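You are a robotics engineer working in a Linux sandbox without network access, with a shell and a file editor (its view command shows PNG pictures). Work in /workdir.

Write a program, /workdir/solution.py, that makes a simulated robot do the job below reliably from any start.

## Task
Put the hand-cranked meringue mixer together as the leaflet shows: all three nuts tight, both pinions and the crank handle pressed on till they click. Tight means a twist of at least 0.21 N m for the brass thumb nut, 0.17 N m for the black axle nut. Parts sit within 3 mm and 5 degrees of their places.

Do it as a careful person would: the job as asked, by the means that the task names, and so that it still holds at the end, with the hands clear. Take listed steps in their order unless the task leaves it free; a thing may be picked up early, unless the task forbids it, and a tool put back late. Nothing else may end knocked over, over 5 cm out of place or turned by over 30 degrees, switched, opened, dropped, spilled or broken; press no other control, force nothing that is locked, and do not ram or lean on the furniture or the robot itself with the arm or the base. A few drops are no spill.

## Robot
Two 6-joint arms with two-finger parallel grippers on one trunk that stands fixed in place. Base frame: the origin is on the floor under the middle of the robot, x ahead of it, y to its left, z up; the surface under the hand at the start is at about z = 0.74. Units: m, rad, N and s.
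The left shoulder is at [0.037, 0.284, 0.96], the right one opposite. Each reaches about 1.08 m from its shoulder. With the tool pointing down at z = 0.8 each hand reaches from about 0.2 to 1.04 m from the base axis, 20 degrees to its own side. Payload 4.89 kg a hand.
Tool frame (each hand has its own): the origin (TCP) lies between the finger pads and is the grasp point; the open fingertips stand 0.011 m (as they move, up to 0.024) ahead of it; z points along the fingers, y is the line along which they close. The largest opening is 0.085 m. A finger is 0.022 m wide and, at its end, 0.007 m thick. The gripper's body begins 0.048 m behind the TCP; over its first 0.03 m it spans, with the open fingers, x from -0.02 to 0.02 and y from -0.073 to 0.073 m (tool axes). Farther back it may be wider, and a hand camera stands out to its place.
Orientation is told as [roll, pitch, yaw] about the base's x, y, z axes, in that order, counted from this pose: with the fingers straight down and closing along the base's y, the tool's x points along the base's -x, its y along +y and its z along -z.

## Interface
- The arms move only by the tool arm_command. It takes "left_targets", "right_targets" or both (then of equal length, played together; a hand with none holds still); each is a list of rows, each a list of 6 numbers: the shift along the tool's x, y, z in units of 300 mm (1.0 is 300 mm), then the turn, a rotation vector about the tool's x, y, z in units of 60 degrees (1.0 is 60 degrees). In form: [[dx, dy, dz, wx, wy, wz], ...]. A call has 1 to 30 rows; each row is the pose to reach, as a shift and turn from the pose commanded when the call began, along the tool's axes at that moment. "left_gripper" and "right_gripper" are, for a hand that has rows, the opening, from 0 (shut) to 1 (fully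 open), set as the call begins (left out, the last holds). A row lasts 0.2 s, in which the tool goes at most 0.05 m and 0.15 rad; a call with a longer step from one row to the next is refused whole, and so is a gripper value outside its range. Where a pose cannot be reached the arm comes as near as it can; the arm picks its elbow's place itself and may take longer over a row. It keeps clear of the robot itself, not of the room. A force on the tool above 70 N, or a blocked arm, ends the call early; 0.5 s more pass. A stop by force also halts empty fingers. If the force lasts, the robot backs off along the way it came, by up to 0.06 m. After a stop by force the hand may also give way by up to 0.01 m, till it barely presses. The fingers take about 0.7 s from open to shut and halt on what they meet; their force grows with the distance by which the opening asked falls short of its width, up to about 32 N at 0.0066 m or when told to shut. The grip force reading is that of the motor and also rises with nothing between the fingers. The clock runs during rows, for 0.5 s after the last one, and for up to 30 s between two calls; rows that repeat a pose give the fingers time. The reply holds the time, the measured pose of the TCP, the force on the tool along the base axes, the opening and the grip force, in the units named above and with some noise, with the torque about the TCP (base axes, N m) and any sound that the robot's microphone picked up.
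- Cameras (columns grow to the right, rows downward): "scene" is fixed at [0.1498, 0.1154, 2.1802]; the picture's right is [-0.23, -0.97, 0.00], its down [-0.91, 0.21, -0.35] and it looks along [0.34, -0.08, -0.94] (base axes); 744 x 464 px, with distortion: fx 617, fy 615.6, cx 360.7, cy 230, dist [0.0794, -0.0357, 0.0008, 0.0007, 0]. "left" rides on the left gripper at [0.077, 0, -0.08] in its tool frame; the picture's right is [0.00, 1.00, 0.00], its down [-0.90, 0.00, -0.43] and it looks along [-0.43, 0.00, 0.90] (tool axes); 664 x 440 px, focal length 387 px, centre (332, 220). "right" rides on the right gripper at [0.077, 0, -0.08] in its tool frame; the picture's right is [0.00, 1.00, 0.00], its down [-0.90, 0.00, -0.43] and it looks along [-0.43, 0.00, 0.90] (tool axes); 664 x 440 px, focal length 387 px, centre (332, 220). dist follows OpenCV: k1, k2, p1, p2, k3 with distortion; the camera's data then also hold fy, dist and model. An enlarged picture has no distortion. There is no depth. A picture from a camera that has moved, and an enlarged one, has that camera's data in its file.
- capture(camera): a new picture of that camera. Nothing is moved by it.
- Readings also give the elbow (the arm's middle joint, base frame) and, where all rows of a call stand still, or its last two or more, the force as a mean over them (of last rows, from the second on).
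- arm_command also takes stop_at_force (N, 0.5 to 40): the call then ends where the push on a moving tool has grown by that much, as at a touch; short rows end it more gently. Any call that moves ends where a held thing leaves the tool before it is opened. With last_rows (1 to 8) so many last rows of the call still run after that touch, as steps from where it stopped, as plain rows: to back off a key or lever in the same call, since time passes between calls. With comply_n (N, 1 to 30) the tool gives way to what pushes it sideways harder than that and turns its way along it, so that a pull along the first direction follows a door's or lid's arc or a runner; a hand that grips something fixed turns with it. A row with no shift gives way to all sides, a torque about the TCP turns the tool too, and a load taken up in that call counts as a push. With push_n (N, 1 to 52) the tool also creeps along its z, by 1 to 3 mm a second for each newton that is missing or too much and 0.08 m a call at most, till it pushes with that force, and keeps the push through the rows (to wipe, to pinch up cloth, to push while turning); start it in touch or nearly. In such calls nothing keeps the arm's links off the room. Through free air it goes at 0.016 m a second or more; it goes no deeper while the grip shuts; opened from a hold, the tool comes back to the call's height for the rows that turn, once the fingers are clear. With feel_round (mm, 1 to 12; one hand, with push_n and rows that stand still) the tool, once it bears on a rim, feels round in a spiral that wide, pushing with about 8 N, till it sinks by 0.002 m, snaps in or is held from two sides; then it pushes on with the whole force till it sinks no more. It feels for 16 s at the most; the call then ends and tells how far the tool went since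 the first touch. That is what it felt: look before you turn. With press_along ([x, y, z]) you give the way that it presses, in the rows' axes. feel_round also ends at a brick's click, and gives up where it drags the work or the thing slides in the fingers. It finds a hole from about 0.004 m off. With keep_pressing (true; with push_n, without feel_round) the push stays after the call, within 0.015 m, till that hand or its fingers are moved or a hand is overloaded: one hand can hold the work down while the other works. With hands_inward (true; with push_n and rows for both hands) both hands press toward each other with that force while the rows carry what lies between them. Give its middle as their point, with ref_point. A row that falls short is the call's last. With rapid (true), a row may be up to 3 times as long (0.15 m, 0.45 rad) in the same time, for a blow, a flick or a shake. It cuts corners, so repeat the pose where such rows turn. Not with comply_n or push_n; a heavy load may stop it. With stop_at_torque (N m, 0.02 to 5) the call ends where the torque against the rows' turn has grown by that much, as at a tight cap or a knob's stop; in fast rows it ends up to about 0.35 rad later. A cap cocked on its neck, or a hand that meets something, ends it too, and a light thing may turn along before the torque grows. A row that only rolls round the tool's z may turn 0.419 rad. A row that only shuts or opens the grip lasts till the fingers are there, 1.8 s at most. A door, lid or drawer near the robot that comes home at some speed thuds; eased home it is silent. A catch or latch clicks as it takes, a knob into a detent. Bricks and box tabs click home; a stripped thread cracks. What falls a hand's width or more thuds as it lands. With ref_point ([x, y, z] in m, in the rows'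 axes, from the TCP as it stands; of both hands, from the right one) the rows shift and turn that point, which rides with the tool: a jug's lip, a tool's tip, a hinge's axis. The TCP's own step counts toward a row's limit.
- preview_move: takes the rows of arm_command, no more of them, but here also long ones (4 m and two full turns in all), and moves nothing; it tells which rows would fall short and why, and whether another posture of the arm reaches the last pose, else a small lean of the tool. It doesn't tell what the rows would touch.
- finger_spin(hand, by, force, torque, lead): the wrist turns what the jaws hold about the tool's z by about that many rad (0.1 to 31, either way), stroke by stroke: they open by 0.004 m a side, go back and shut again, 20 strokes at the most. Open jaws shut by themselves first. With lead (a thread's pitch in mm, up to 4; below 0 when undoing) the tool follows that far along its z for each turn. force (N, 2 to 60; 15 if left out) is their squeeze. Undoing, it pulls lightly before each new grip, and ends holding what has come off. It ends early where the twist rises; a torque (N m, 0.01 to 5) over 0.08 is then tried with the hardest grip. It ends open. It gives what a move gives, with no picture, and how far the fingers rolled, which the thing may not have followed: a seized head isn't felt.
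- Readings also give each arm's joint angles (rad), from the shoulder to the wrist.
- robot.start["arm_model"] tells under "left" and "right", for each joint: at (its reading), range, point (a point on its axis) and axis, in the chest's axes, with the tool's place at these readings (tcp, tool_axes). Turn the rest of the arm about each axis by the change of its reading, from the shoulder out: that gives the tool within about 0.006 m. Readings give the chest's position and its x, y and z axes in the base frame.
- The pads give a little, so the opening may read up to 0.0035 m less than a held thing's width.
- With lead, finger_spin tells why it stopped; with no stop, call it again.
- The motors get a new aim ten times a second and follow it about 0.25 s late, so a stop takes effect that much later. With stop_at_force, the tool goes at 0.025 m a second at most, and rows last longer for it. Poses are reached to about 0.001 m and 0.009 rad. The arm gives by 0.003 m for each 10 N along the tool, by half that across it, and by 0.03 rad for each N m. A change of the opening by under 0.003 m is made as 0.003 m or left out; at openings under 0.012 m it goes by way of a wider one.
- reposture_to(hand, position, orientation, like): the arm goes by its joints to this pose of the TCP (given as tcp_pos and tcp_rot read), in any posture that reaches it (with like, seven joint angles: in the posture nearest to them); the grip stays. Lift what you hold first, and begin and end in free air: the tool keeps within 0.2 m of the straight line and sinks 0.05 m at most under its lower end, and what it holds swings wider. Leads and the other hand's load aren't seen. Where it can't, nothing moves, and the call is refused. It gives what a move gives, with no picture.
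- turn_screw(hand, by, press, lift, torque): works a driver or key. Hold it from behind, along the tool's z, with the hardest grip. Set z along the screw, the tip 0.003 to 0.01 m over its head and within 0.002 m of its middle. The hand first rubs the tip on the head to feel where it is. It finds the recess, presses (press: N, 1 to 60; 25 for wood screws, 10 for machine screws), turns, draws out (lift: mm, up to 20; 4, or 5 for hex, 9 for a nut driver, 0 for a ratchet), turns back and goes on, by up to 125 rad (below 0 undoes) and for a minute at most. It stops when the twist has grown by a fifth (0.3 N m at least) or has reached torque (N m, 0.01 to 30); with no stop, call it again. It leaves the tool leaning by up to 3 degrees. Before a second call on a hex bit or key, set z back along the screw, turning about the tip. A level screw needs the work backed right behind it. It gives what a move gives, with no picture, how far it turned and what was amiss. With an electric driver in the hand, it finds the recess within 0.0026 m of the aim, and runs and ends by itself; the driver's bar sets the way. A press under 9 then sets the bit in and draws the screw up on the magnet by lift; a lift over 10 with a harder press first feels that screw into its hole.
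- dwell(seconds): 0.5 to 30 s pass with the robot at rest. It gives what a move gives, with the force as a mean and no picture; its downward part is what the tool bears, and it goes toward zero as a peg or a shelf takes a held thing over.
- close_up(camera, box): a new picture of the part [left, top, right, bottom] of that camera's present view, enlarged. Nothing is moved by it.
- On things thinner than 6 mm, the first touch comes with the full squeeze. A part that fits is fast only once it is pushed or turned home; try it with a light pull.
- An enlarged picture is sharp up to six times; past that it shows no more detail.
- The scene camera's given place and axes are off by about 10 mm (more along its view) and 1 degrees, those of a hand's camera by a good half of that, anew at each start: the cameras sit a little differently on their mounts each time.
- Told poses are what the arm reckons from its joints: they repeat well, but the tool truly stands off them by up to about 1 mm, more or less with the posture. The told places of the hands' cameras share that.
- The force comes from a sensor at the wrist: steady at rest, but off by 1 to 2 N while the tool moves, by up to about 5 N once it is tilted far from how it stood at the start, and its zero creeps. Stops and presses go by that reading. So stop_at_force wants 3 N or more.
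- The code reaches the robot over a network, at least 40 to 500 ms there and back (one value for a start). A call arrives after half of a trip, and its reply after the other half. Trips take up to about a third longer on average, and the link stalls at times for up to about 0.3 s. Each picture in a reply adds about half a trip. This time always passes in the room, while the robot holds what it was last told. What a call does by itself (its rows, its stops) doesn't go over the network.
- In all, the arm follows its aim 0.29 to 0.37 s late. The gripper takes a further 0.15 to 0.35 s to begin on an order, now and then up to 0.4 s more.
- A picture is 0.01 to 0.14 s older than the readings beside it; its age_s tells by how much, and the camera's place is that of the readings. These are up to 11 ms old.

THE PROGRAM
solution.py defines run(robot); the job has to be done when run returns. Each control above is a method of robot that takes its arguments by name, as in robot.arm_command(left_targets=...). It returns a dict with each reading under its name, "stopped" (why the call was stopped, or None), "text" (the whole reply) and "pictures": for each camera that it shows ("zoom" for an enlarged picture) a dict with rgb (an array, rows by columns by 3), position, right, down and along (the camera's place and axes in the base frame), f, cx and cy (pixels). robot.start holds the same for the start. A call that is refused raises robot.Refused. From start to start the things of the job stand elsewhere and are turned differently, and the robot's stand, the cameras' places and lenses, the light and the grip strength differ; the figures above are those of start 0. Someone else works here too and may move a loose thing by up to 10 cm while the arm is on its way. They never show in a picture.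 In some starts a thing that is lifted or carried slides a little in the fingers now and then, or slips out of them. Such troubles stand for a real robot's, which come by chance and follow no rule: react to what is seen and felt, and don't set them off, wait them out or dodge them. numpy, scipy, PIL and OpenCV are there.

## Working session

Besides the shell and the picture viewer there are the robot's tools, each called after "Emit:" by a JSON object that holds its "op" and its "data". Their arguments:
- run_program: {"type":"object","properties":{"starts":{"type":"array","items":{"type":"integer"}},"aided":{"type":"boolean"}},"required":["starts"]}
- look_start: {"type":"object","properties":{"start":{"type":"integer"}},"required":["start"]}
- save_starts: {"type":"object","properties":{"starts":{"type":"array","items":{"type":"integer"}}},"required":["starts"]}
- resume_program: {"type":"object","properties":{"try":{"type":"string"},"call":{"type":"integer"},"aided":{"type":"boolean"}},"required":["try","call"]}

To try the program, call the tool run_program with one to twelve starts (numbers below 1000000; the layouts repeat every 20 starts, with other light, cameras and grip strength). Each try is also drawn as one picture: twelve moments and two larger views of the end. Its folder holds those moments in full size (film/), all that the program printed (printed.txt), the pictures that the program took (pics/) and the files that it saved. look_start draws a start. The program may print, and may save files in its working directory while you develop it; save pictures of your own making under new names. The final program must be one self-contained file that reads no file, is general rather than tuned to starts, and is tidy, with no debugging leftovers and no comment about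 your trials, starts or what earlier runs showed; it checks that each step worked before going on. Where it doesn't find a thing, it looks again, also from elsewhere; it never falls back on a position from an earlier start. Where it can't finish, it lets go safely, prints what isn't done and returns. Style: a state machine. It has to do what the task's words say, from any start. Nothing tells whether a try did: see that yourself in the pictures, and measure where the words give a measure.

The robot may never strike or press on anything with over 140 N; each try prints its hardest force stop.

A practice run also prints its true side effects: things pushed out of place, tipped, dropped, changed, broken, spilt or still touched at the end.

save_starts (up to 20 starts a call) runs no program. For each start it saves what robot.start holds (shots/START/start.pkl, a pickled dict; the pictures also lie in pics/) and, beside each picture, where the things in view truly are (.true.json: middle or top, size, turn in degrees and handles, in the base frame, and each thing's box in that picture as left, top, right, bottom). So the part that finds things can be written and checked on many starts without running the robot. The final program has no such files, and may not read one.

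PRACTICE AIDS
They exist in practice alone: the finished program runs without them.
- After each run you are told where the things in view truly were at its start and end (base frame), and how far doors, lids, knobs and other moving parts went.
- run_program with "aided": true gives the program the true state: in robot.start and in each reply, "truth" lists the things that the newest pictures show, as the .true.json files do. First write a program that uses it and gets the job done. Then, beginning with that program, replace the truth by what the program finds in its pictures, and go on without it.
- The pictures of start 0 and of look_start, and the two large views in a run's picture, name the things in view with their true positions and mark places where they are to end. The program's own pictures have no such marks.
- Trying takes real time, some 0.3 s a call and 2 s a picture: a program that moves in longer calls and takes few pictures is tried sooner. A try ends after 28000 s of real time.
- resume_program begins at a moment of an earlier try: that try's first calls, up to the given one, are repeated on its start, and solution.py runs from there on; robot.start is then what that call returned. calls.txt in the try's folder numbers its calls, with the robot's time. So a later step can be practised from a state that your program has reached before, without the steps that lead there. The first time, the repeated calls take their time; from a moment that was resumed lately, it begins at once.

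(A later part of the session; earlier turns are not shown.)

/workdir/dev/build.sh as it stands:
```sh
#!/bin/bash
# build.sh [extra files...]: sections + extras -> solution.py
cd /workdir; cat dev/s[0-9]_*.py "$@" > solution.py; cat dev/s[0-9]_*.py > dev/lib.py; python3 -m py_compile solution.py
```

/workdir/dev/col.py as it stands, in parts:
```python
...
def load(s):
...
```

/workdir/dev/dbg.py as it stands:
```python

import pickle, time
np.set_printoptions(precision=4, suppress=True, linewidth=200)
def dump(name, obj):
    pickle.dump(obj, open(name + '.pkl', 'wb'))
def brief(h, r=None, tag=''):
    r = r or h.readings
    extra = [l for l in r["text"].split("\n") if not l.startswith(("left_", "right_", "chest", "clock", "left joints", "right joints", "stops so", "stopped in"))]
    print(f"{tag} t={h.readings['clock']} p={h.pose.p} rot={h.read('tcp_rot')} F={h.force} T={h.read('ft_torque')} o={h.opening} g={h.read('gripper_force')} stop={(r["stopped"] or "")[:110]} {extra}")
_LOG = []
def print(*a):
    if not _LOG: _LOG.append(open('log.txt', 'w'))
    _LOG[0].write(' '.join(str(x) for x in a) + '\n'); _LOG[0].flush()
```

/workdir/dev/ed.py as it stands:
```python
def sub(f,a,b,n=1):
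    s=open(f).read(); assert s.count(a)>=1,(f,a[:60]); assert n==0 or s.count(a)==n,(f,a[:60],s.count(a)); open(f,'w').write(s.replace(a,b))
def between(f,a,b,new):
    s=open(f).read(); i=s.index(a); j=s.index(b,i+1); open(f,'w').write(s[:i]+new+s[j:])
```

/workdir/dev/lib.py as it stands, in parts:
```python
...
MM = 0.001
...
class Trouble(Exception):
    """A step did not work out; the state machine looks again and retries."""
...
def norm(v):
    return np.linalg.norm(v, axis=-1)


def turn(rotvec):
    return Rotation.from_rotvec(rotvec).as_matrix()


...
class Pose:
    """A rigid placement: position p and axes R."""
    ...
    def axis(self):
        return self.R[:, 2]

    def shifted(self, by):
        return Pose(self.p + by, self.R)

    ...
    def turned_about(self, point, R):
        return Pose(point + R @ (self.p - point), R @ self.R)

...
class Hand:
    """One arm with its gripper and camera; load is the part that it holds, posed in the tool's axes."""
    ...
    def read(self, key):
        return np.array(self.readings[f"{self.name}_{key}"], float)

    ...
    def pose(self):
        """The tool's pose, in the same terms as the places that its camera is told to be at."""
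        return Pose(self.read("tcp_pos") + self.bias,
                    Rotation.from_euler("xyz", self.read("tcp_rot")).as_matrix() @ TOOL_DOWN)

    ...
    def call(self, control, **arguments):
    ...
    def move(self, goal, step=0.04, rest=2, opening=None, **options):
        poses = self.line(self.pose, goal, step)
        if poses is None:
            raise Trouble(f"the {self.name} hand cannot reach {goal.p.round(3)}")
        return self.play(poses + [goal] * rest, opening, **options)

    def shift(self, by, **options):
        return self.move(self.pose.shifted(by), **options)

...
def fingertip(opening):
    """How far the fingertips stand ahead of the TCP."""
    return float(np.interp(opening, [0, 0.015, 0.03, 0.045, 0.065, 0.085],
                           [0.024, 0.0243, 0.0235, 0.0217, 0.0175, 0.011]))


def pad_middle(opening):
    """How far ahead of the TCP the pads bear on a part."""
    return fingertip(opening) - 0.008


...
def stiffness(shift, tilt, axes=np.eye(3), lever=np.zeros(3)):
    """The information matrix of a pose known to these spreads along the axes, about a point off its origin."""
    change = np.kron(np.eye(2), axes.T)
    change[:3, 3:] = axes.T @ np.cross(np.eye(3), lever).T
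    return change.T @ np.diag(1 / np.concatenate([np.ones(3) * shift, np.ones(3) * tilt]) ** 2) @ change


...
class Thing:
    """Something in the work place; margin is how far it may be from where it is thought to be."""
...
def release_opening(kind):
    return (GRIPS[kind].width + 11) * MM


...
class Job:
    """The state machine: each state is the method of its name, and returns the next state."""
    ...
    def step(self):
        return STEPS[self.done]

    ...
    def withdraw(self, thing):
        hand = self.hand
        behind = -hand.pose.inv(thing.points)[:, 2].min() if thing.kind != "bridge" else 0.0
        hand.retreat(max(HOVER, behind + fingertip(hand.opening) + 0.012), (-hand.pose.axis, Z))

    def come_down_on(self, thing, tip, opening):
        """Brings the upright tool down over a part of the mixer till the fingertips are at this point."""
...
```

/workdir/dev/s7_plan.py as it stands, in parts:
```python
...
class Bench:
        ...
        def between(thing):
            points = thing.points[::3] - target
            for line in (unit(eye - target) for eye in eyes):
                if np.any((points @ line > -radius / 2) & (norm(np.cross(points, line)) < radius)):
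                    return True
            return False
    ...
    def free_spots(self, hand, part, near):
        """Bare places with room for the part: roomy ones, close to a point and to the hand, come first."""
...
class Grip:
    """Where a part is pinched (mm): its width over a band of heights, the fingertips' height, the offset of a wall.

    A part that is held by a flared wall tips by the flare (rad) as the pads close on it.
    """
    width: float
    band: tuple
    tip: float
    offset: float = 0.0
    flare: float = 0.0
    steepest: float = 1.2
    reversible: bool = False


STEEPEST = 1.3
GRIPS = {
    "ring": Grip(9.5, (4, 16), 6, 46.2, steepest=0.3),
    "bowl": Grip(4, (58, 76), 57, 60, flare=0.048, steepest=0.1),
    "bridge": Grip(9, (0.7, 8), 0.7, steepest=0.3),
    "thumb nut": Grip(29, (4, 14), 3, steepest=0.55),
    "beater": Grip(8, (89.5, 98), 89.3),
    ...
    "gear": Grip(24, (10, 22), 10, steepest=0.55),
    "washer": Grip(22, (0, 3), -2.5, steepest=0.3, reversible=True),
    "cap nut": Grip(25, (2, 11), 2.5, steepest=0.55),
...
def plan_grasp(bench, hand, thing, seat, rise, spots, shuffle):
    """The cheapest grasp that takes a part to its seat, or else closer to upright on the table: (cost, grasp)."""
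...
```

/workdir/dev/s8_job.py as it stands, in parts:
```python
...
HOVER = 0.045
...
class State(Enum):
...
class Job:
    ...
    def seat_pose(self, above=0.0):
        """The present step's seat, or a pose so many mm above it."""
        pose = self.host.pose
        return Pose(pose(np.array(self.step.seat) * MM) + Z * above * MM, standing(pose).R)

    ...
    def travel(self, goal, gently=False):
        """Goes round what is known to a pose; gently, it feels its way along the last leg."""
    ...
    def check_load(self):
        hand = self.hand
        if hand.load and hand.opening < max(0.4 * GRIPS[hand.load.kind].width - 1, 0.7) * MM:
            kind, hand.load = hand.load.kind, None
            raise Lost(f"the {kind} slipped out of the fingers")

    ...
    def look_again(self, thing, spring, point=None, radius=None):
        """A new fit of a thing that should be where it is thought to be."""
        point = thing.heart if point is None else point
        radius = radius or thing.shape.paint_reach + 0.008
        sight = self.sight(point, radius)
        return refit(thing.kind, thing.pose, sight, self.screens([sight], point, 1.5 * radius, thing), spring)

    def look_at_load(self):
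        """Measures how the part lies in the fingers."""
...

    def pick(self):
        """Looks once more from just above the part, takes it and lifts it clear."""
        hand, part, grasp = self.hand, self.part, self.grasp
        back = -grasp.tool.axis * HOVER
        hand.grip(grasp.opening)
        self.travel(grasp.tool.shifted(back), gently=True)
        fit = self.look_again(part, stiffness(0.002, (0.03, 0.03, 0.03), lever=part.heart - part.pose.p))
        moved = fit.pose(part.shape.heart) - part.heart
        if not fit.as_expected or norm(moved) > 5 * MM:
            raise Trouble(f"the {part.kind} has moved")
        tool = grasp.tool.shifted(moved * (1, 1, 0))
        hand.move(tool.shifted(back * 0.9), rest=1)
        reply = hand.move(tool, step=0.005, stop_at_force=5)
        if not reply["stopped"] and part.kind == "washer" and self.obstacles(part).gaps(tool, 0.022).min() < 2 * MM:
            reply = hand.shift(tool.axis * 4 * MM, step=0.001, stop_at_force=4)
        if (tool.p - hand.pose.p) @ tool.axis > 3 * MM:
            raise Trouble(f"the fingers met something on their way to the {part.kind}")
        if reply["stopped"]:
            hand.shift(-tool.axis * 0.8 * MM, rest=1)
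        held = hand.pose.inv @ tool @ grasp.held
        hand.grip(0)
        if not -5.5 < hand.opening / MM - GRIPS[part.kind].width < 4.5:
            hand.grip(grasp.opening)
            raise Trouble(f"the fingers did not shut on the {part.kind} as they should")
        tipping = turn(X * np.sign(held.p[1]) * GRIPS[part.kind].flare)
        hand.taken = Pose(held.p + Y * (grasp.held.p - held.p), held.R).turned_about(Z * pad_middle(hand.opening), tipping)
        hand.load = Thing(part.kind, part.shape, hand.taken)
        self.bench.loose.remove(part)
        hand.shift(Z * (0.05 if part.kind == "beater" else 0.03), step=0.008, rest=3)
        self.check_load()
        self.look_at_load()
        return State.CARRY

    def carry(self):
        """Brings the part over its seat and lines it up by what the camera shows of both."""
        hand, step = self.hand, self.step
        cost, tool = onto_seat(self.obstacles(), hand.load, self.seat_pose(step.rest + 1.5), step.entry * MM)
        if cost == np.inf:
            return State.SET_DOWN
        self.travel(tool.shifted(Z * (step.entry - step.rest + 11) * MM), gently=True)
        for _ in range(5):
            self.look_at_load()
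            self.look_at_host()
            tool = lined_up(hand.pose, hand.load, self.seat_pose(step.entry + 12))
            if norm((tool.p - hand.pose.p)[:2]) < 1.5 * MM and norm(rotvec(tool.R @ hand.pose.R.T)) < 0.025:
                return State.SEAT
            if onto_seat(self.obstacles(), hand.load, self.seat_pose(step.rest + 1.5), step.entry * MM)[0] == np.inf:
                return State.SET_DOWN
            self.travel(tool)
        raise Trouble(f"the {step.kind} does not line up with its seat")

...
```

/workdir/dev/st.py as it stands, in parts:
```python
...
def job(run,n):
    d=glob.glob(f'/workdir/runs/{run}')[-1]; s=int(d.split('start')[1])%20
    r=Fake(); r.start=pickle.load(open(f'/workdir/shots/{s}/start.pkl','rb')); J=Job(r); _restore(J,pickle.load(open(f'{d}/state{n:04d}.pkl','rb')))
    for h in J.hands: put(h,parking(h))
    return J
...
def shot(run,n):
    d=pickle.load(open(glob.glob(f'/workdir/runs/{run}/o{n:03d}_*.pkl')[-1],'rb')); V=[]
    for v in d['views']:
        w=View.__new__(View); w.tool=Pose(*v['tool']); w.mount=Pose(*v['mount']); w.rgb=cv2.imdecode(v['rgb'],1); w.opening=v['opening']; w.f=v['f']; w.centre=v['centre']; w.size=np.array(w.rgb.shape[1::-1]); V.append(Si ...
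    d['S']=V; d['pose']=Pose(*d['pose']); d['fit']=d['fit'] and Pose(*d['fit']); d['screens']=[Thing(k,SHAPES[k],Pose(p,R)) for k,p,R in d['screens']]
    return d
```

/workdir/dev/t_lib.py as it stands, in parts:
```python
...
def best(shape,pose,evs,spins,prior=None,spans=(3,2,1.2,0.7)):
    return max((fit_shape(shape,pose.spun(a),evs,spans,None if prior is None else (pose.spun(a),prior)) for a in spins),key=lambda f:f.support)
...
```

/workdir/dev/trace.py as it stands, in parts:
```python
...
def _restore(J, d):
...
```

Emit:
{"op": "resume_program", "data": {"try": "015_start58", "call": 362}}

```text
start 58: the program ran to its end; ended at 2438 s after 574 calls; force stops 1, the hardest at 78 N; side effects: none; picture: runs/016_start58/film.png
truly, at the start (base frame, m): beater stand middle [0.605, -0.02, 0.801], turned -90.0 degrees; bowl ring middle [0.6, 0.185, 0.757], turned 90.0 degrees; copper bowl middle [0.529, 0.373, 0.787], turned 91.0 degrees; bridge middle [0.753, 0.13, 0.779], turned -76.0 degrees; balloon beater middle [0.714, -0.117, 0.789], turned 111.0 degrees; balloon beater middle [0.701, -0.205, 0.798], turned 19.0 degrees; spacer middle [0.57, -0.313, 0.755], turned 116.0 degrees; big gear middle [0.607, -0.411, 0.763], turned -18.0 degrees; washer middle [0.695, -0.265, 0.759], turned 90.0 degrees; brass thumb nut middle [0.679, -0.315, 0.756], turned -140.0 degrees; pinion middle [0.794, -0.119, 0.746], turned -166.0 degrees; brass thumb nut middle [0.549, -0.254, 0.756], turned 56.0 degrees; pinion middle [0.639, -0.238, 0.755], turned -167.0 degrees; black axle nut middle [0.811, -0.39, 0.757], turned 22.0 degrees; crank handle middle [0.79, -0.43, 0.759], turned 178.0 degrees; drying board middle [0.67, 0.26,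 0.749], turned -90.0 degrees
truly, at the end (base frame, m): beater stand middle [0.605, -0.02, 0.801], turned -90.0 degrees; bowl ring middle [0.605, -0.019, 0.764], turned 45.0 degrees; copper bowl middle [0.605, -0.018, 0.8], turned 70.0 degrees; bridge middle [0.621, -0.02, 0.87], turned -90.0 degrees; balloon beater middle [0.605, 0.004, 0.822], turned 111.0 degrees; balloon beater middle [0.605, -0.044, 0.822], turned 17.0 degrees; big gear middle [0.651, -0.021, 0.877], turned -88.0 degrees; brass thumb nut middle [0.605, -0.106, 0.857], turned -173.0 degrees; pinion middle [0.605, -0.044, 0.867], turned -120.0 degrees; brass thumb nut middle [0.605, 0.066, 0.857], turned 42.0 degrees; pinion middle [0.605, 0.004, 0.867], turned -167.0 degrees; black axle nut middle [0.651, -0.02, 0.897], turned 101.0 degrees; crank handle middle [0.682, -0.019, 0.899], turned -83.0 degrees; leaflet middle [0.93, -0.02, 0.873], turned -90.0 degrees; drying board middle [0.67, -0.3, 0.761], turned -90.0 degrees; drying board middle [0.67, 0.26, 0.749], turned -90.0 degrees
done 14/14 ['11:find: there is no room to grasp the washer', '11:find: there is no room to grasp the washer', '11:find: there is no room to grasp the washer', '11:find: the washer has been taken up several times to no avail', '11:find: there is no room to grasp the washer', '11:find: there is no room to grasp the washer', '11:pick: the fingers did not shut on the washer as they should', '11:find: the washer has been taken up several times to no avail']
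thumb nut open 0.0266 [(0.007, 0.15), (0.033, 0.02), (0.048, 0.12), (0.058, -0.07), (0.075, 0.08), (0.094, 0.0), (0.105, -0.04), (0.12, 0.0), (0.134, -0.06), (0.152, -0.2), (0.162, -0.04), (0.183, -0.07), (0.197, -0.13), (0.211, -0.25), (0.226, -0.27), (0.237, -0.04), (0.248, -0.05), (0.269, 0.22), (0.277, 0.24), (0.298, 0.42)]
thumb nut open 0.0277 [(0.003, 0.11), (0.031, 0.16), (0.043, 0.21), (0.064, 0.17), (0.076, 0.26), (0.09, 0.11), (0.104, 0.14), (0.116, 0.19), (0.141, 0.11), (0.148, 0.06), (0.167, 0.21), (0.186, -0.08), (0.192, 0.07), (0.207, 0.1), (0.225, 0.1), (0.244, 0.04), (0.252, 0.0), (0.276, -0.14), (0.284, 0.07), (0.298, 0.02), (0.317, 0.0), (0.329, -0.06), (0.34, -0.02), (0.364, -0.11), (0.376, -0.14)]
cap nut open 0.0241 [(0.01, 0.08), (0.031, 0.14), (0.045, 0.15), (0.055, 0.18), (0.075, 0.25), (0.094, 0.28), (0.103, 0.28), (0.12, 0.31), (0.128, 0.28), (0.155, 0.25), (0.162, 0.33), (0.178, 0.36), (0.193, 0.36), (0.213, 0.36), (0.228, 0.37)]
```

```bash
cd /workdir; grep -v 'Trying again\|RECOVER' runs/016_start58/log.txt | cut -c1-250 | head -90
```

```text
[1027s #0] FIND washer (11) right
    o001_find_washer s=0.75 c=0.73 n=285 at=[695.2, -263.7, 759.7] tilt=180 d=[0.0, -0.1, 0.1]
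    grasp right pitch=0 lean=0 yaw=0 h=[3.2, 4.0] o=0.036000000000000004 cpu=3
[1036s #5] PICK washer (11) right
    o003_ref_washer s=0.94 c=0.70 n=141 d=[-0.2, 0.1, 0.3] r=[-0.0, 0.1, 0.0]
    #10 arm_command {'stop_at_force': 5} p=[694.5, -263.3, 782.1] F=[0.4, 0.6, 0.1] o=0.036  
    o004_hand_washer s=0.92 c=0.68 n=115 d=[-0.0, 0.1, -0.2] r=[0.5, 0.1, -0.0] heart=[-0.4, 0.1, 22.1] pitch=-0.1 o=0.022
[1059s #16] SURVEY washer (11) right
    table 0.7411 [[0.2, -0.76], [1.03, 0.72]] [[-0.2, -0.0, -0.1], [-0.1, -0.1, -0.1]] stand [605.3, -20.0, 741.1] -0.2 [('handle', [791.9, -424.5]), ('cap nut', [809.7, -387.0]), ('washer', [600.8, -249.5])]
[1127s #57] FIND washer (11) left
    o005_find_washer s=0.64 c=0.75 n=285 at=[601.1, -249.4, 750.5] tilt=180 d=[0.3, 0.1, 0.0]
  !! Lost there is no room to grasp the washer
[1177s #64] SURVEY washer (11) right
    table 0.7405 [[0.2, -0.76], [1.03, 0.72]] [[-0.2, -0.0, -0.1], [-0.1, -0.1, -0.1]] stand [604.8, -19.1, 740.5] -0.1 [('handle', [791.3, -424.7]), ('cap nut', [811.9, -388.8]), ('washer', [600.9, -249.3])]
[1245s #105] FIND washer (11) left
    o007_find_washer s=0.86 c=0.64 n=286 at=[601.0, -249.2, 750.5] tilt=0 d=[0.0, 0.1, 0.7]
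  !! Lost there is no room to grasp the washer
[1295s #112] SURVEY washer (11) right
    table 0.7403 [[0.2, -0.76], [1.03, 0.72]] [[-0.2, -0.0, -0.1], [-0.1, -0.1, -0.1]] stand [605.3, -20.0, 740.3] -0.2 [('handle', [791.5, -424.9]), ('cap nut', [812.2, -388.5]), ('washer', [601.1, -249.3])]
[1362s #153] FIND washer (11) left
    o009_find_washer s=0.90 c=0.72 n=284 at=[600.9, -249.3, 750.5] tilt=180 d=[-0.2, -0.0, 0.9]
  !! Lost there is no room to grasp the washer
[1413s #160] SURVEY washer (11) right
    table 0.7409 [[0.2, -0.76], [1.03, 0.72]] [[-0.2, -0.0, -0.1], [-0.1, -0.1, -0.1]] stand [605.5, -19.3, 740.9] -0.4 [('handle', [791.5, -424.5]), ('cap nut', [809.9, -388.1]), ('washer', [600.6, -249.5])]
[1480s #201] FIND washer (11) left
    o011_find_washer s=0.82 c=0.50 n=286 at=[600.7, -249.4, 750.5] tilt=1 d=[0.1, 0.1, -0.9]
  !! Trouble the washer has been taken up several times to no avail
[1501s #208] FIND washer (11) right
    o013_find_washer s=0.70 c=0.75 n=285 at=[601.0, -249.5, 750.8] tilt=0 d=[0.3, -0.1, 0.2]
  !! Lost there is no room to grasp the washer
[1539s #214] SURVEY washer (11) right
    table 0.7406 [[0.2, -0.76], [1.03, 0.72]] [[-0.2, -0.0, -0.1], [-0.1, -0.1, -0.1]] stand [604.4, -19.1, 740.6] 0.1 [('handle', [792.0, -425.3]), ('cap nut', [811.8, -388.8]), ('washer', [600.7, -249.5])]
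[1599s #251] FIND washer (11) left
    o015_find_washer s=0.90 c=0.72 n=285 at=[600.7, -249.5, 750.6] tilt=180 d=[-0.0, -0.0, -0.1]
  !! Lost there is no room to grasp the washer
[1649s #258] SURVEY washer (11) right
    table 0.7399 [[0.2, -0.76], [1.03, 0.72]] [[-0.2, -0.0, -0.1], [-0.1, -0.1, -0.1]] stand [605.1, -19.0, 739.9] 0.2 [('handle', [791.1, -424.6]), ('cap nut', [811.1, -388.7]), ('washer', [600.8, -250.1])]
[1721s #301] FIND washer (11) left
    o017_find_washer s=0.84 c=0.71 n=285 at=[600.9, -249.4, 750.7] tilt=180 d=[0.0, 0.8, -1.0]
    grasp right pitch=0 lean=0 yaw=45 h=[5.0, 4.0] o=0.036000000000000004 cpu=13
[1739s #307] PICK washer (11) right
    o019_ref_washer s=0.94 c=0.01 n=141 d=[0.0, -0.0, 0.2] r=[0.1, 0.2, 0.0]
    #312 arm_command {'stop_at_force': 5} p=[600.6, -249.2, 773.7] F=[0.8, 0.1, 0.7] o=0.036  
    #313 arm_command {'stop_at_force': 4} p=[600.8, -249.4, 771.8] F=[1.0, 0.1, 1.5] o=0.036 stopped in row 4 (right hand): the force on the tool changed by as muc 
    o020_hand_washer s=0.96 c=0.00 n=110 d=[0.2, 0.1, -0.0] r=[0.0, 0.5, -0.0] heart=[0.1, 0.1, 22.3] pitch=-0.5 o=0.0216
[1781s #321] SURVEY washer (11) right
    table 0.7402 [[0.2, -0.76], [1.03, 0.72]] [[-0.2, -0.0, -0.1], [-0.1, -0.1, -0.1]] stand [604.9, -18.9, 740.2] 0.1 [('handle', [791.4, -424.7]), ('cap nut', [809.9, -388.3]), ('washer', [700.5, -129.1])]
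[1848s #362] FIND washer (11) left
    o021_find_washer s=0.91 c=0.35 n=283 at=[700.5, -128.9, 741.8] tilt=1 d=[-0.0, 0.2, -2.1]
    grasp right pitch=0 lean=1 yaw=120 h=[5.0, 4.0] o=0.03 cpu=52
[1867s #368] PICK washer (11) right
    o023_ref_washer s=0.96 c=0.68 n=142 d=[-0.1, -0.1, 0.3] r=[0.3, 0.4, 0.0]
    #373 arm_command {'stop_at_force': 5} p=[700.0, -129.7, 764.8] F=[0.3, 0.2, 0.8] o=0.0299  
    #374 arm_command {'stop_at_force': 4} p=[700.1, -129.7, 763.5] F=[0.2, 0.3, 1.2] o=0.0302 stopped in row 5 (right hand): the force on the tool changed by as muc 
    #376 arm_command {} p=[700.6, -129.6, 766.8] F=[0.0, 0.3, 3.2] o=0.0 stopped in row 1 (right hand): the force on the tool passed its limit  
  !! Trouble the fingers did not shut on the washer as they should
[1919s #379] FIND washer (11) right
    o024_find_washer s=0.93 c=0.34 n=283 at=[697.0, -131.5, 741.9] tilt=1 d=[-3.5, -2.5, 0.2]
  !! Trouble the washer has been taken up several times to no avail
[1931s #385] FIND washer (11) right
    o026_find_washer s=0.92 c=0.35 n=283 at=[697.2, -131.4, 741.7] tilt=1 d=[0.2, 0.1, -0.2]
    grasp right pitch=0 lean=1 yaw=120 h=[5.0, 4.0] o=0.036000000000000004 cpu=51
[1938s #390] PICK washer (11) right
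    o028_ref_washer s=0.97 c=0.70 n=141 d=[-0.1, -0.3, 0.5] r=[0.3, 0.5, 0.0]
    #395 arm_command {'stop_at_force': 5} p=[696.9, -131.3, 765.1] F=[0.3, 0.3, 0.8] o=0.0364  
    #396 arm_command {'stop_at_force': 4} p=[697.2, -131.2, 763.0] F=[0.3, 0.1, 1.1] o=0.0367 stopped in row 5 (right hand): the force on the tool changed by as muc 
    o029_hand_washer s=0.99 c=0.47 n=106 d=[-0.3, 0.0, -0.2] r=[-0.5, -0.4, -0.1] heart=[-0.1, 0.0, 22.3] pitch=0.5 o=0.0212
[1986s #400] CARRY washer (11) right
    o030_hand_washer s=0.96 c=0.63 n=106 d=[-0.2, 0.0, -0.3] r=[-0.4, -0.3, -0.1] heart=[0.0, 0.1, 22.2] pitch=0.4 o=0.0212
    o031_ref_bridge s=0.77 c=0.85 n=109 d=[-0.2, -0.1, -0.1] r=[-0.0, -0.0, -0.1]
[1994s #404] SEAT washer (11) right
    #407 arm_command {'stop_at_force': 4} p=[650.5, -19.2, 910.6] F=[-0.5, -0.2, 2.0] o=0.0212 stopped in row 7 (right hand): the force on the tool changed by as muc  load=[-0.3, -0.3, 0.7]
[2002s #409] CHECK washer (11) right
    o032_ref_washer s=0.96 c=0.65 n=125 d=[-0.3, -0.2, 0.3] r=[0.0, -0.3, 0.0]
[2002s #410] ADVANCE washer (11) right
[2002s #410] FIND cap nut (12) right
    o033_find_capnut s=0.80 c=0.88 n=286 at=[811.0, -388.5, 757.5] tilt=0 d=[1.1, -0.2, 1.2]
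    grasp right pitch=0 lean=0 yaw=-90 h=[6.5, 4.0] o=0.039 cpu=5
[2012s #415] PICK cap nut (12) right
    o035_ref_capnut s=0.78 c=0.87 n=136 d=[0.3, -0.0, 0.1] r=[-0.1, 0.1, -0.2]
    #420 arm_command {'stop_at_force': 5} p=[811.1, -388.5, 775.7] F=[0.4, 0.5, 0.5] o=0.0392  
    o036_hand_capnut s=0.90 c=0.81 n=67 d=[0.2, -0.0, -0.2] r=[0.3, -0.4, -0.0] heart=[0.3, -0.1, 16.6] pitch=0.2 o=0.0238
[2032s #423] CARRY cap nut (12) right
    o037_hand_capnut s=0.84 c=0.79 n=67 d=[0.4, -0.0, -0.5] r=[0.1, -0.7, -0.1] heart=[0.4, -0.0, 16.4] pitch=0.5 o=0.0238
    o038_ref_bridge s=0.93 c=0.88 n=58 d=[0.1, -0.2, -0.0] r=[0.0, 0.0, -0.0]
[2042s #428] SEAT cap nut (12) right
    #431 arm_command {'stop_at_force': 4} p=[650.7, -19.1, 922.3] F=[0.7, 0.5, 1.3] o=0.0238 stopped in row 4 (right hand): the force on the tool changed by as muc  load=[-0.5, -0.1, 0.9]
[2050s #433] CHECK cap nut (12) right
    o039_ref_capnut s=0.80 c=0.84 n=136 d=[-0.0, -0.0, -0.2] r=[0.0, 0.1, -0.1]
[2050s #434] TIGHTEN cap nut (12) right
```

```bash
cd /workdir && tail -32 runs/016_start58/log.txt | cut -c1-250; ls runs/016_start58 | head -70 | tr '\n' ' '
```

```text
    #442 arm_command {'stop_at_force': 5} p=[650.3, -19.3, 918.1] F=[0.8, 0.2, 0.9] o=0.0356  
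    #443 finger_spin {} p=[650.8, -19.4, 917.9] F=[0.5, 0.2, 0.4] o=0.0353 the twist at the wrist rose to the torque asked for ['fingers rolled: 3.997', 'strokes: 4']
    o040_ref_bridge s=0.79 c=0.72 n=64 d=[-0.0, -0.3, -0.0] r=[-0.0, 0.0, 0.0]
    o041_ref_capnut s=0.82 c=0.79 n=142 d=[-0.1, -0.1, 0.3] r=[0.0, -0.1, -3.6]
[2222s #446] ADVANCE cap nut (12) right
    o042_ref_gear s=0.87 c=0.83 n=379 d=[0.3, -0.4, 0.2] r=[-0.1, 0.0, -0.2]
[2222s #447] FIND handle (13) right
    o043_find_handle s=0.91 c=0.68 n=390 at=[790.0, -425.0, 759.8] tilt=84 d=[0.5, -0.3, -0.8]
    grasp right pitch=63 lean=26 yaw=-179 h=[45.5, 3.0] o=0.0365 cpu=11
[2232s #452] PICK handle (13) right
    o045_ref_handle s=0.90 c=0.56 n=126 d=[1.1, -0.2, 0.5] r=[0.0, -0.1, -0.1]
    #458 arm_command {'stop_at_force': 5} p=[816.3, -430.1, 780.8] F=[1.4, -0.8, 0.4] o=0.0364  
    o046_hand_handle s=0.93 c=0.43 n=76 d=[1.1, -0.1, -1.0] r=[0.3, 0.4, -0.3] heart=[-13.0, -0.1, 27.4] pitch=62.6 o=0.022
[2261s #461] CARRY handle (13) right
    o047_hand_handle s=0.87 c=0.64 n=78 d=[1.3, -0.1, -1.2] r=[0.3, 0.5, -0.4] heart=[-12.8, -0.1, 27.2] pitch=62.6 o=0.022
    o048_ref_gear s=0.91 c=0.36 n=162 d=[0.7, 0.2, 0.1] r=[-0.0, 0.2, 0.1]
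[2271s #466] SEAT handle (13) right
    #469 arm_command {'stop_at_force': 4} p=[695.5, -31.3, 927.7] F=[2.3, -1.7, 1.9] o=0.022 stopped in row 9 (right hand): the force on the tool changed by as muc  load=[0.1, 0.6, 0.9]
[2281s #471] CHECK handle (13) right
    o049_ref_handle s=0.85 c=0.71 n=124 d=[0.4, -0.1, 1.1] r=[0.5, -0.1, 0.1]
[2281s #472] PRESS handle (13) right
    #476 arm_command {'stop_at_force': 4} p=[683.2, -19.2, 951.5] F=[0.7, 0.3, 1.9] o=0.0 stopped in row 10 (right hand): the force on the tool changed by as mu 
    #477 arm_command {'push_n': 12} p=[683.6, -18.9, 951.0] F=[0.6, 0.1, 10.6] o=0.0  
    #478 arm_command {'push_n': 20} p=[684.9, -18.6, 950.0] F=[0.6, 0.2, 21.1] o=0.0  ['heard: snap']
    o050_ref_gear s=0.95 c=0.90 n=136 d=[-0.8, 0.1, 0.0] r=[-0.0, 0.0, 0.3]
    o051_ref_handle s=0.71 c=0.51 n=96 d=[0.1, 0.6, -0.1] r=[-0.5, 0.3, -0.1]
[2299s #483] ADVANCE handle (13) right
[2299s #483] PARK handle (14) right
The mixer is assembled.
    #490 arm_command {'stop_at_force': 5} p=[604.8, -105.4, 878.6] F=[-0.5, 0.5, 1.1] o=0.0396  
    #519 arm_command {'stop_at_force': 5} p=[604.7, 66.9, 877.4] F=[-0.7, 0.4, 0.7] o=0.04  
    #553 arm_command {'stop_at_force': 5} p=[650.3, -19.5, 917.5] F=[-1.2, 0.5, 1.0] o=0.0364  
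calls.txt film film.png log.txt o001_find_washer.jpg o001_find_washer.pkl o002_find_washer.jpg o003_ref_washer.jpg o003_ref_washer.pkl o004_hand_washer.jpg o004_hand_washer.pkl o005_find_washer.jpg o005_find_washer.pkl o006_find_washer.jpg o007_find_washer.jpg o007_find_washer.pkl o008_find_washer.jpg o009_find_washer.jpg o009_find_washer.pkl o010_find_washer.jpg o011_find_washer.jpg o011_find_washer.pkl o012_find_washer.jpg o013_find_washer.jpg o013_find_washer.pkl o014_find_washer.jpg o015_find_washer.jpg o015_find_washer.pkl o016_find_washer.jpg o017_find_washer.jpg o017_find_washer.pkl o018_find_washer.jpg o019_ref_washer.jpg o019_ref_washer.pkl o020_hand_washer.jpg o020_hand_washer.pkl o021_find_washer.jpg o021_find_washer.pkl o022_find_washer.jpg o023_ref_washer.jpg o023_ref_washer.pkl o024_find_washer.jpg o024_find_washer.pkl o025_find_washer.jpg o026_find_washer.jpg o026_find_washer.pkl o027_find_washer.jpg o028_ref_washer.jpg o028_ref_washer.pkl o029_hand_washer.jpg o029_hand_washer.pkl o030_hand_washer.jpg o030_hand_washer.pkl o031_ref_bridge.jpg o031_ref_bridge.pkl o032_ref_washer.jpg o032_ref_washer.pkl o033_find_capnut.jpg o033_find_capnut.pkl o034_find_capnut.jpg o035_ref_capnut.jpg o035_ref_capnut.pkl o036_hand_capnut.jpg o036_hand_capnut.pkl o037_hand_capnut.jpg o037_hand_capnut.pkl o038_ref_bridge.jpg o038_ref_bridge.pkl o039_ref_capnut.jpg o039_ref_capnut.pkl 
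```

```bash
cd /workdir/dev && python3 - <<'E'
from ed import *
sub('s7_plan.py','''    A part that is held by a flared wall tips by the flare (rad) as the pads close on it.
''','''    A part that is held by a flared wall tips by the flare (rad) as the pads close on it. A thin part's band
    reaches above it, because the fingers feel their way down to the ground beside it.
''')
sub('s7_plan.py','''    reversible: bool = False
''','''    reversible: bool = False
    thin: bool = False
''')
sub('s7_plan.py','Grip(22, (0, 3), -2.5, steepest=0.3, reversible=True)','Grip(22, (0, 8), -2.5, steepest=0.3, reversible=True, thin=True)')
between('s8_job.py','    def pick(self)','    def carry(self)','''    def pick(self):
        """Looks once more from just above the part, takes it and lifts it clear."""
        hand, part, grasp, grip = self.hand, self.part, self.grasp, GRIPS[self.part.kind]
        back = -grasp.tool.axis * HOVER
        hand.grip(grasp.opening)
        self.travel(grasp.tool.shifted(back), gently=True)
        fit = self.look_again(part, stiffness(0.002, (0.03, 0.03, 0.03), lever=part.heart - part.pose.p))
        moved = fit.pose(part.shape.heart) - part.heart
        if not fit.as_expected or norm(moved) > 5 * MM:
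            raise Trouble(f"the {part.kind} has moved")
        tool = grasp.tool.shifted(moved * (1, 1, 0))
        hand.move(tool.shifted(back * 0.9), rest=1)
        touched = hand.move(tool, step=0.005, stop_at_force=5)["stopped"]
        if (tool.p - hand.pose.p) @ tool.axis > 3 * MM:
            raise Trouble(f"the fingers met something on their way to the {part.kind}")
        short = grasp.held.p[2] - fingertip(grip.width * MM)
        if grip.thin and short > 0 and not touched:
            hand.shift(tool.axis * (short + 4 * MM), step=0.001, stop_at_force=4)
        elif touched and not grip.thin:
            hand.shift(-tool.axis * 0.8 * MM, rest=1)
        held = hand.pose.inv @ tool @ grasp.held
        hand.grip((grip.width - 2.5) * MM if grip.thin else 0)
        if not -5.5 < hand.opening / MM - grip.width < 4.5:
            hand.grip(grasp.opening)
            raise Trouble(f"the fingers did not shut on the {part.kind} as they should")
        centred, tipping = held.shifted(Y * (grasp.held.p - held.p)), turn(X * np.sign(held.p[1]) * grip.flare)
        hand.taken = centred.turned_about(Z * pad_middle(hand.opening), tipping)
        hand.load = Thing(part.kind, part.shape, hand.taken)
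        self.bench.loose.remove(part)
        hand.shift(Z * (0.05 if part.kind == "beater" else 0.03), step=0.008, rest=3, opening=0)
        self.check_load()
        self.look_at_load()
        return State.CARRY

''')
E
./build.sh; cat > a.py <<'E'
from st import *
import glob
for n in (57,105,153,208,251,362,379):
    J=job('016_start58',n); part=[t for t in J.bench.loose if t.kind=='washer'][0]; J.part=part
    k={57:5,105:7,153:9,208:13,251:15,362:21,379:24}[n]; part.pose=shot('016_start58',k)['fit']; part.margin=0.8*MM
    if part.pose.axis[2]<0: part.pose = part.pose @ Pose(Z * part.shape.height, turn(X * np.pi))
    h=J.hands[1]; t0=time.time()
    c,g=plan_grasp(J.bench,h,part,J.seat_pose(1.5),0.012,J.bench.free_spots(h,part,part.heart),lambda:0)
    print(n,round(c,2),g and (np.round(g.style[:3],4),g.opening,round((g.held.p[2]-fingertip(0.022))*1000,1)),round(time.time()-t0,1))
for run in ('015_start58','015_start43','015_start89','015_start60'):
    import re
    n=int(re.search(r'#(\d+)\] FIND washer',open(f'/workdir/runs/{run}/log.txt').read())[1]); J=job(run,n); part=[t for t in J.bench.loose if t.kind=='washer'][0]
    k=int(re.findall(r'o(\d+)_find_washer',open(f'/workdir/runs/{run}/log.txt').read())[-1]); part.pose=shot(run,k)['fit']
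    h=J.hands[1]; t0=time.time(); c,g=plan_grasp(J.bench,h,part,J.seat_pose(1.5),0.012,J.bench.free_spots(h,part,part.heart),lambda:0)
    print(run,round(c,2),g and (np.round(g.style[:3],4),g.opening,round((g.held.p[2]-fingertip(0.022))*1000,1)),round(time.time()-t0,1))
E
python3 a.py
```

```text
57 3.24 (array([0.    , 0.01  , 0.0065]), 0.036000000000000004, np.float64(3.5)) 17.7
105 2.97 (array([0.    , 0.01  , 0.0065]), 0.036000000000000004, np.float64(3.5)) 14.5
153 2.91 (array([0.    , 0.01  , 0.0065]), 0.036000000000000004, np.float64(3.5)) 14.0
208 3.04 (array([0.    , 0.01  , 0.0065]), 0.036000000000000004, np.float64(3.5)) 15.3
251 3.0 (array([0.    , 0.01  , 0.0065]), 0.036000000000000004, np.float64(3.5)) 14.9
362 3.22 (array([0.    , 0.01  , 0.0065]), 0.036000000000000004, np.float64(3.5)) 27.2
379 3.43 (array([0.    , 0.01  , 0.0065]), 0.036000000000000004, np.float64(3.5)) 31.5
015_start58 0.84 (array([0.    , 0.0057, 0.0065]), 0.036000000000000004, np.float64(-0.8)) 1.1
015_start43 0.86 (array([0.    , 0.0057, 0.0065]), 0.036000000000000004, np.float64(-0.8)) 1.2
015_start89 0.8 (array([0.    , 0.0057, 0.0065]), 0.036000000000000004, np.float64(-0.8)) 1.1
015_start60 1.04 (array([0.    , 0.0057, 0.0065]), 0.036000000000000004, np.float64(-0.8)) 2.0
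```

```bash
cd /workdir/dev && cat > t_x.py <<'E'

def angle_of(J, nut):
    r=J.hand.call('capture',camera=J.hand.name); best=None
    for t in (r['truth'] if isinstance(r['truth'],list) else r['truth'].values()):
        if 'nut' in str(t.get('name',t)):
            d=norm(np.array(t['middle'][:2])-nut.pose.p[:2])
            if d<0.01: best=t
    return best and {k:v for k,v in best.items() if 'turn' in k or k=='middle'}
def measure(J, nut, lead, torques):
    hand=J.hand; opening=release_opening(nut.kind); out=[]
    tool=J.come_down_on(nut, nut.pose.p + Z * (4 * MM + fingertip(opening - 0.011) - fingertip(opening)), opening)
    try: out.append(angle_of(J,nut))
    except Exception: builtins.print(traceback.format_exc()[-300:], str(hand.readings.get('truth'))[:600])
    for tq in torques:
        hand.move(Pose(tool.p,hand.pose.R), step=0.004, stop_at_force=5)
        r=hand.call('finger_spin',hand=hand.name,by=3,force=15,torque=tq,lead=lead)
        print(r['text'])
        try: a=angle_of(J,nut)
        except Exception: a=None
        out.append((tq,(r['stopped'] or '')[-12:],a,[l for l in r['text'].split('\n') if l.startswith(('heard','fingers r'))]))
    builtins.print(nut.kind,*out,sep='\n  ')
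    hand.grip(opening); J.withdraw(nut)
def run(robot):
    RUN,N,S='015_start58',362,18
    robot.start['pictures']={n:robot.capture(camera=n)['pictures'][n] for n in ('left','right')}
    if 'arm_model' not in robot.start: robot.start['arm_model']=pickle.load(open(f'/workdir/shots/{S}/start.pkl','rb'))['arm_model']
    J=Job(robot); _restore(J,pickle.load(open(f'/workdir/runs/{RUN}/state{N:04d}.pkl','rb')))
    drops=[(0.60,-0.25,0.749),(0.70,-0.13,0.74),(0.62,-0.35,0.749),(0.45,-0.25,0.74),(0.48,-0.1,0.74),(0.68,-0.37,0.749)]
    carry=Job.carry
    def dropping(self):
        if self.step.kind=='washer' and drops:
            x,y,z=drops.pop(0); self.travel(Pose([x,y,z+0.045],self.hand.pose.R)); c=self.hand.carried; self.hand.grip(0.05); self.hand.load=None
            self.part=Thing('washer',c.shape,Pose([*c.pose.p[:2],z]),2.5*MM); self.bench.loose.append(self.part); self.hand.shift(Z*0.05); self.attempts=0
            return State.FIND
        return carry(self)
    Job.carry=dropping; Job.survey0=Job.survey
    first=[1]
    def survey(self):
        if first: first.pop(); return State.FIND
        return self.survey0()
    Job.survey=survey
    try:
        J.run()
        builtins.print(f'done {J.done}/14', _TROUBLES)
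        measure(J,J.bench.mixer[4],1.25,(0.21,0.28,0.35,0.42,0.5))
        measure(J,J.bench.mixer[5],1.25,(0.21,0.28,0.35,0.42,0.5))
        measure(J,J.bench.mixer[13],1.0,(0.17,0.24,0.31,0.38,0.45))
    except Exception: builtins.print(traceback.format_exc()[-900:])
E
./build.sh dev/dbg.py dev/trace.py dev/t_x.py; head -c 700 ../shots/18/pics/000_right.true.json
```

```text
{"time_s": 0.0, "things": [{"name": "beater stand", "centre": [0.605, -0.02, 0.801], "size": [0.21, 0.125, 0.122], "yaw": -90.0, "tilt": 0, "foot_top_z": [0.74, 0.862], "box": [551, 100, 664, 233]}, {"name": "bowl ring", "centre": [0.6, 0.185, 0.757], "size": [0.102, 0.102, 0.016], "yaw": 90.0, "tilt": 0, "foot_top_z": [0.749, 0.765]}, {"name": "copper bowl", "centre": [0.529, 0.373, 0.787], "size": [0.122, 0.122, 0.076], "yaw": 91.0, "tilt": 0, "foot_top_z": [0.749, 0.825]}, {"name": "bridge", "centre": [0.753, 0.13, 0.779], "size": [0.204, 0.088, 0.056], "yaw": -76.0, "tilt": 6, "foot_top_z": [0.74, 0.818]}, {"name": "balloon beater", "centre": [0.714, -0.117, 0.789], "size": [0.044, 0.044
```

```bash
cd /workdir/dev && python3 - <<'E'
from ed import *
between('t_x.py','def angle_of','def measure','''def angle_of(J, nut):
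    T=J.hand.call('capture',camera=J.hand.name)['truth']; T=T['things'] if isinstance(T,dict) else T
    return [t['yaw'] for t in T if 'nut' in t['name'] and norm(np.array(t['centre'][:2])-nut.pose.p[:2])<0.01]
''')
E
./build.sh dev/dbg.py dev/trace.py dev/t_x.py
```

```text
(no output)
```

Emit:
{"op": "resume_program", "data": {"try": "015_start58", "call": 362, "aided": true}}

```text
start 58: the program ran to its end; ended at 1920 s after 269 calls; force stops 0; side effects: none; picture: runs/017_start58/film.png
truly, at the start (base frame, m): beater stand middle [0.605, -0.02, 0.801], turned -90.0 degrees; bowl ring middle [0.6, 0.185, 0.757], turned 90.0 degrees; copper bowl middle [0.529, 0.373, 0.787], turned 91.0 degrees; bridge middle [0.753, 0.13, 0.779], turned -76.0 degrees; balloon beater middle [0.714, -0.117, 0.789], turned 111.0 degrees; balloon beater middle [0.701, -0.205, 0.798], turned 19.0 degrees; spacer middle [0.57, -0.313, 0.755], turned 116.0 degrees; big gear middle [0.607, -0.411, 0.763], turned -18.0 degrees; washer middle [0.695, -0.265, 0.759], turned 90.0 degrees; brass thumb nut middle [0.679, -0.315, 0.756], turned -140.0 degrees; pinion middle [0.794, -0.119, 0.746], turned -166.0 degrees; brass thumb nut middle [0.549, -0.254, 0.756], turned 56.0 degrees; pinion middle [0.639, -0.238, 0.755], turned -167.0 degrees; black axle nut middle [0.811, -0.39, 0.757], turned 22.0 degrees; crank handle middle [0.79, -0.43, 0.759], turned 178.0 degrees; drying board middle [0.67, 0.26, 0.749], turned -90.0 degrees
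truly, at the end (base frame, m): beater stand middle [0.605, -0.02, 0.801], turned -90.0 degrees; bowl ring middle [0.605, -0.019, 0.764], turned 45.0 degrees; copper bowl middle [0.605, -0.018, 0.8], turned 70.0 degrees; bridge middle [0.621, -0.02, 0.87], turned -90.0 degrees; balloon beater middle [0.605, 0.004, 0.822], turned 111.0 degrees; balloon beater middle [0.605, -0.044, 0.822], turned 17.0 degrees; big gear middle [0.651, -0.021, 0.877], turned -88.0 degrees; brass thumb nut middle [0.605, -0.106, 0.857], turned -179.0 degrees; pinion middle [0.605, -0.044, 0.867], turned -120.0 degrees; brass thumb nut middle [0.605, 0.066, 0.857], turned 37.0 degrees; pinion middle [0.605, 0.004, 0.867], turned -167.0 degrees; black axle nut middle [0.651, -0.02, 0.897], turned -54.0 degrees; crank handle middle [0.682, -0.02, 0.899], turned -79.0 degrees; leaflet middle [0.93, -0.02, 0.873], turned -90.0 degrees; drying board middle [0.67, -0.3, 0.761], turned -90.0 degrees; drying board middle [0.67, 0.26, 0.749], turned -90.0 degrees
done 14/14 []
thumb nut
  [-173.0]
  (0.21, 'ue asked for', [-174.0], ['fingers rolled: 0.0'])
  (0.28, 'ue asked for', [-176.0], ['fingers rolled: 0.017'])
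  (0.35, 'ue asked for', [-178.0], ['fingers rolled: 0.0'])
  (0.42, 'ue asked for', [-178.0], ['fingers rolled: 0.0'])
  (0.5, 'ue asked for', [-179.0], ['fingers rolled: 0.0'])
thumb nut
  [42.0]
  (0.21, 'ue asked for', [42.0], ['fingers rolled: 0.0'])
  (0.28, 'ue asked for', [38.0], ['fingers rolled: 0.349'])
  (0.35, 'ue asked for', [37.0], ['fingers rolled: 0.0'])
  (0.42, 'ue asked for', [37.0], ['fingers rolled: 0.0'])
  (0.5, 'ue asked for', [37.0], ['fingers rolled: 0.0'])
cap nut
  [-36.0]
  (0.17, 'ue asked for', [-29.0], ['fingers rolled: 0.0'])
  (0.24, 'ue asked for', [-36.0], ['fingers rolled: 0.157'])
  (0.31, 'ue asked for', [-40.0], ['fingers rolled: 0.0'])
  (0.38, 'ue asked for', [-47.0], ['fingers rolled: 0.0'])
  (0.45, 'ue asked for', [-54.0], ['fingers rolled: 0.0'])
```

```bash
cd /workdir; grep -n -A16 'finger_spin' runs/017_start58/log.txt | grep -v 'left_\|left joints\|chest\|elbow' | sed -n 30,62p | cut -c1-260; grep -h 'ft_torque' runs/017_start58/log.txt | grep right | tr '\n' ' '; grep -h 'hand_thumbnut' runs/015*/log.txt | awk '{print $NF}' | sort | uniq -c | tr '\n' ' '
```

```text
129-right_opening: 0.04
--
139:    #211 finger_spin {} p=[604.3, -105.9, 878.6] F=[-0.4, 0.3, 0.7] o=0.0407 the twist at the wrist rose to the torque asked for ['fingers rolled: 0.017', 'strokes: 2']
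140-clock: 1711.0
150-right_tcp_pos: [0.3603, -0.4003, 1.0196]
151-right_tcp_rot: [-0.002, 0.002, 0.005]
152-right_contact_force: [0.7, -0.2, 0.0]
153-right_mean force: [0.8, -0.11, 0.07]
154-right_ft_torque: [0.02, 0.11, -0.02]
155-right_opening: 0.04
--
165:    #214 finger_spin {} p=[605.2, -106.2, 878.6] F=[-0.2, 0.3, 0.8] o=0.0407 the twist at the wrist rose to the torque asked for ['fingers rolled: 0.0', 'strokes: 2']
166-clock: 1725.1
176-right_tcp_pos: [0.3603, -0.4003, 1.0196]
177-right_tcp_rot: [-0.002, 0.002, 0.005]
178-right_contact_force: [1.0, 0.0, 0.1]
179-right_mean force: [0.82, -0.11, 0.17]
180-right_ft_torque: [0.0, 0.13, -0.02]
181-right_opening: 0.04
--
191:    #217 finger_spin {} p=[604.4, -105.9, 879.0] F=[-0.6, 0.0, 0.2] o=0.041 the twist at the wrist rose to the torque asked for ['fingers rolled: 0.0', 'strokes: 2']
192-clock: 1739.2
202-right_tcp_pos: [0.3603, -0.4003, 1.0196]
203-right_tcp_rot: [-0.002, 0.002, 0.005]
204-right_contact_force: [1.0, 0.1, 0.1]
205-right_mean force: [0.88, -0.12, 0.28]
206-right_ft_torque: [-0.03, 0.15, -0.01]
207-right_opening: 0.04
--
217:    #220 finger_spin {} p=[605.4, -106.4, 877.9] F=[-0.5, -0.2, 0.4] o=0.041 the twist at the wrist rose to the torque asked for ['fingers rolled: 0.0', 'strokes: 2']
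218-clock: 1753.1
228-right_tcp_pos: [0.3603, -0.4003, 1.0196]
229-right_tcp_rot: [-0.002, 0.002, 0.005]
right_ft_torque: [-0.01, 0.13, -0.03] right_ft_torque: [0.02, 0.11, -0.02] right_ft_torque: [0.0, 0.13, -0.02] right_ft_torque: [-0.03, 0.15, -0.01] right_ft_torque: [0.0, 0.16, -0.02] right_ft_torque: [-0.03, 0.08, 0.0] right_ft_torque: [-0.01, 0.08, -0.01] right_ft_torque: [0.01, 0.1, -0.01] right_ft_torque: [-0.01, 0.07, -0.01] right_ft_torque: [0.02, 0.09, -0.02] right_ft_torque: [-0.02, 0.05, -0.02] right_ft_torque: [0.0, 0.06, -0.01] right_ft_torque: [-0.03, 0.11, -0.01] right_ft_torque: [0.0, 0.06, -0.01] right_ft_torque: [0.02, 0.03, -0.02]       3 o=0.0266       3 o=0.0267       6 o=0.0269       5 o=0.0279       2 o=0.028       3 o=0.0284      13 o=0.0288       3 o=0.0289 
```

```bash
cd /workdir/dev && cat > t_y.py <<'E'

import builtins
def run(robot):
    rd=dict(robot.start)
    robot.start['pictures']={n:robot.capture(camera=n)['pictures'][n] for n in ('left','right')}
    if 'arm_model' not in robot.start: robot.start['arm_model']=pickle.load(open('/workdir/shots/18/start.pkl','rb'))['arm_model']
    h=Hand(robot,'right',rd); P=builtins.print; p0=h.pose
    def yaw():
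        T=h.call('capture',camera='right')['truth']; T=T['things'] if isinstance(T,dict) else T
        return [(t['yaw'],t['centre'][2]) for t in T if 'nut' in t['name'] and norm(np.array(t['centre'][:2])-p0.p[:2])<0.01]
    def spin(tq,by=25,force=15):
        r=h.call('finger_spin',hand='right',by=by,force=force,torque=tq,lead=1.25)
        P(tq,by,force,(r['stopped'] or '')[-30:],yaw(),h.read('tcp_pos')[2],[l for l in r['text'].split('\n') if l.startswith(('heard','fingers r','strokes'))]); return r
    P(yaw())
    for k in range(1,5):
        if spin(0.04)['stopped']: break
        h.move(Pose(p0.p-Z*min(k*2.7*1.25,8.2)*MM,h.pose.R),step=0.004,stop_at_force=5)
    low=p0.p-Z*8.2*MM
    for tq in (0.04,0.08,0.1,0.13,0.16,0.19,0.22,0.25,0.28,0.28,0.35,0.42,0.5,0.6,0.7,0.85,1.0,1.3):
        h.move(Pose(low,h.pose.R),step=0.004,stop_at_force=5); r=spin(tq,3)
        if 'crack' in r['text']: break
E
./build.sh dev/dbg.py dev/t_y.py; sed -n 62,76p ../runs/015_start58/log.txt | cut -c1-200
```

```text
    o032_ref_stand s=0.76 c=0.89 n=81 d=[0.3, 0.1, 0.0] r=[-0.0, 0.0, 0.1]
[297s #139] SEAT thumb nut (3) right
    #142 arm_command {'stop_at_force': 4} p=[605.9, -105.0, 889.8] F=[-0.7, 0.3, -0.2] o=0.0266 stopped in row 3 (right hand): the force on the tool changed by as muc  load=[-0.0, -0.2, 3.8]
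    #143 arm_command {'stop_at_force': 7} p=[605.1, -104.8, 885.5] F=[0.3, 0.4, -0.2] o=0.0266 stopped in row 4 (right hand): the force on the tool changed by as muc  load=[-0.9, 0.0, -0.5]
[306s #145] CHECK thumb nut (3) right
    o033_ref_thumbnut s=0.92 c=0.84 n=193 d=[-0.8, -0.1, -0.4] r=[-0.3, -0.4, -0.4]
[306s #146] TIGHTEN thumb nut (3) right
    #150 arm_command {'stop_at_force': 5} p=[605.3, -104.5, 886.2] F=[0.0, 0.1, 0.2] o=0.04  
    #151 finger_spin {} p=[605.0, -104.7, 884.6] F=[-0.2, 0.3, -0.1] o=0.0407  ['fingers rolled: 17.977', 'strokes: 7']
    #152 arm_command {'stop_at_force': 5} p=[604.8, -104.8, 882.5] F=[-0.3, 0.3, 0.1] o=0.0407  
    #153 finger_spin {} p=[605.0, -105.3, 880.3] F=[0.2, 0.1, -0.3] o=0.0407  ['fingers rolled: 15.708', 'strokes: 6']
    #154 arm_command {'stop_at_force': 5} p=[605.0, -105.1, 879.5] F=[0.0, 0.2, -0.3] o=0.0407  
    #155 finger_spin {} p=[605.2, -104.9, 879.5] F=[-0.2, 0.8, 0.2] o=0.0407 the twist at the wrist rose to the torque asked for ['fingers rolled: 4.241', 'strokes: 4']
    o034_ref_stand s=0.72 c=0.72 n=111 d=[-1.0, -0.1, -0.0] r=[0.0, 0.0, 0.2]
    o035_ref_thumbnut s=0.91 c=0.83 n=182 d=[-0.0, -0.1, 0.5] r=[0.2, -0.0, 13.6]
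```

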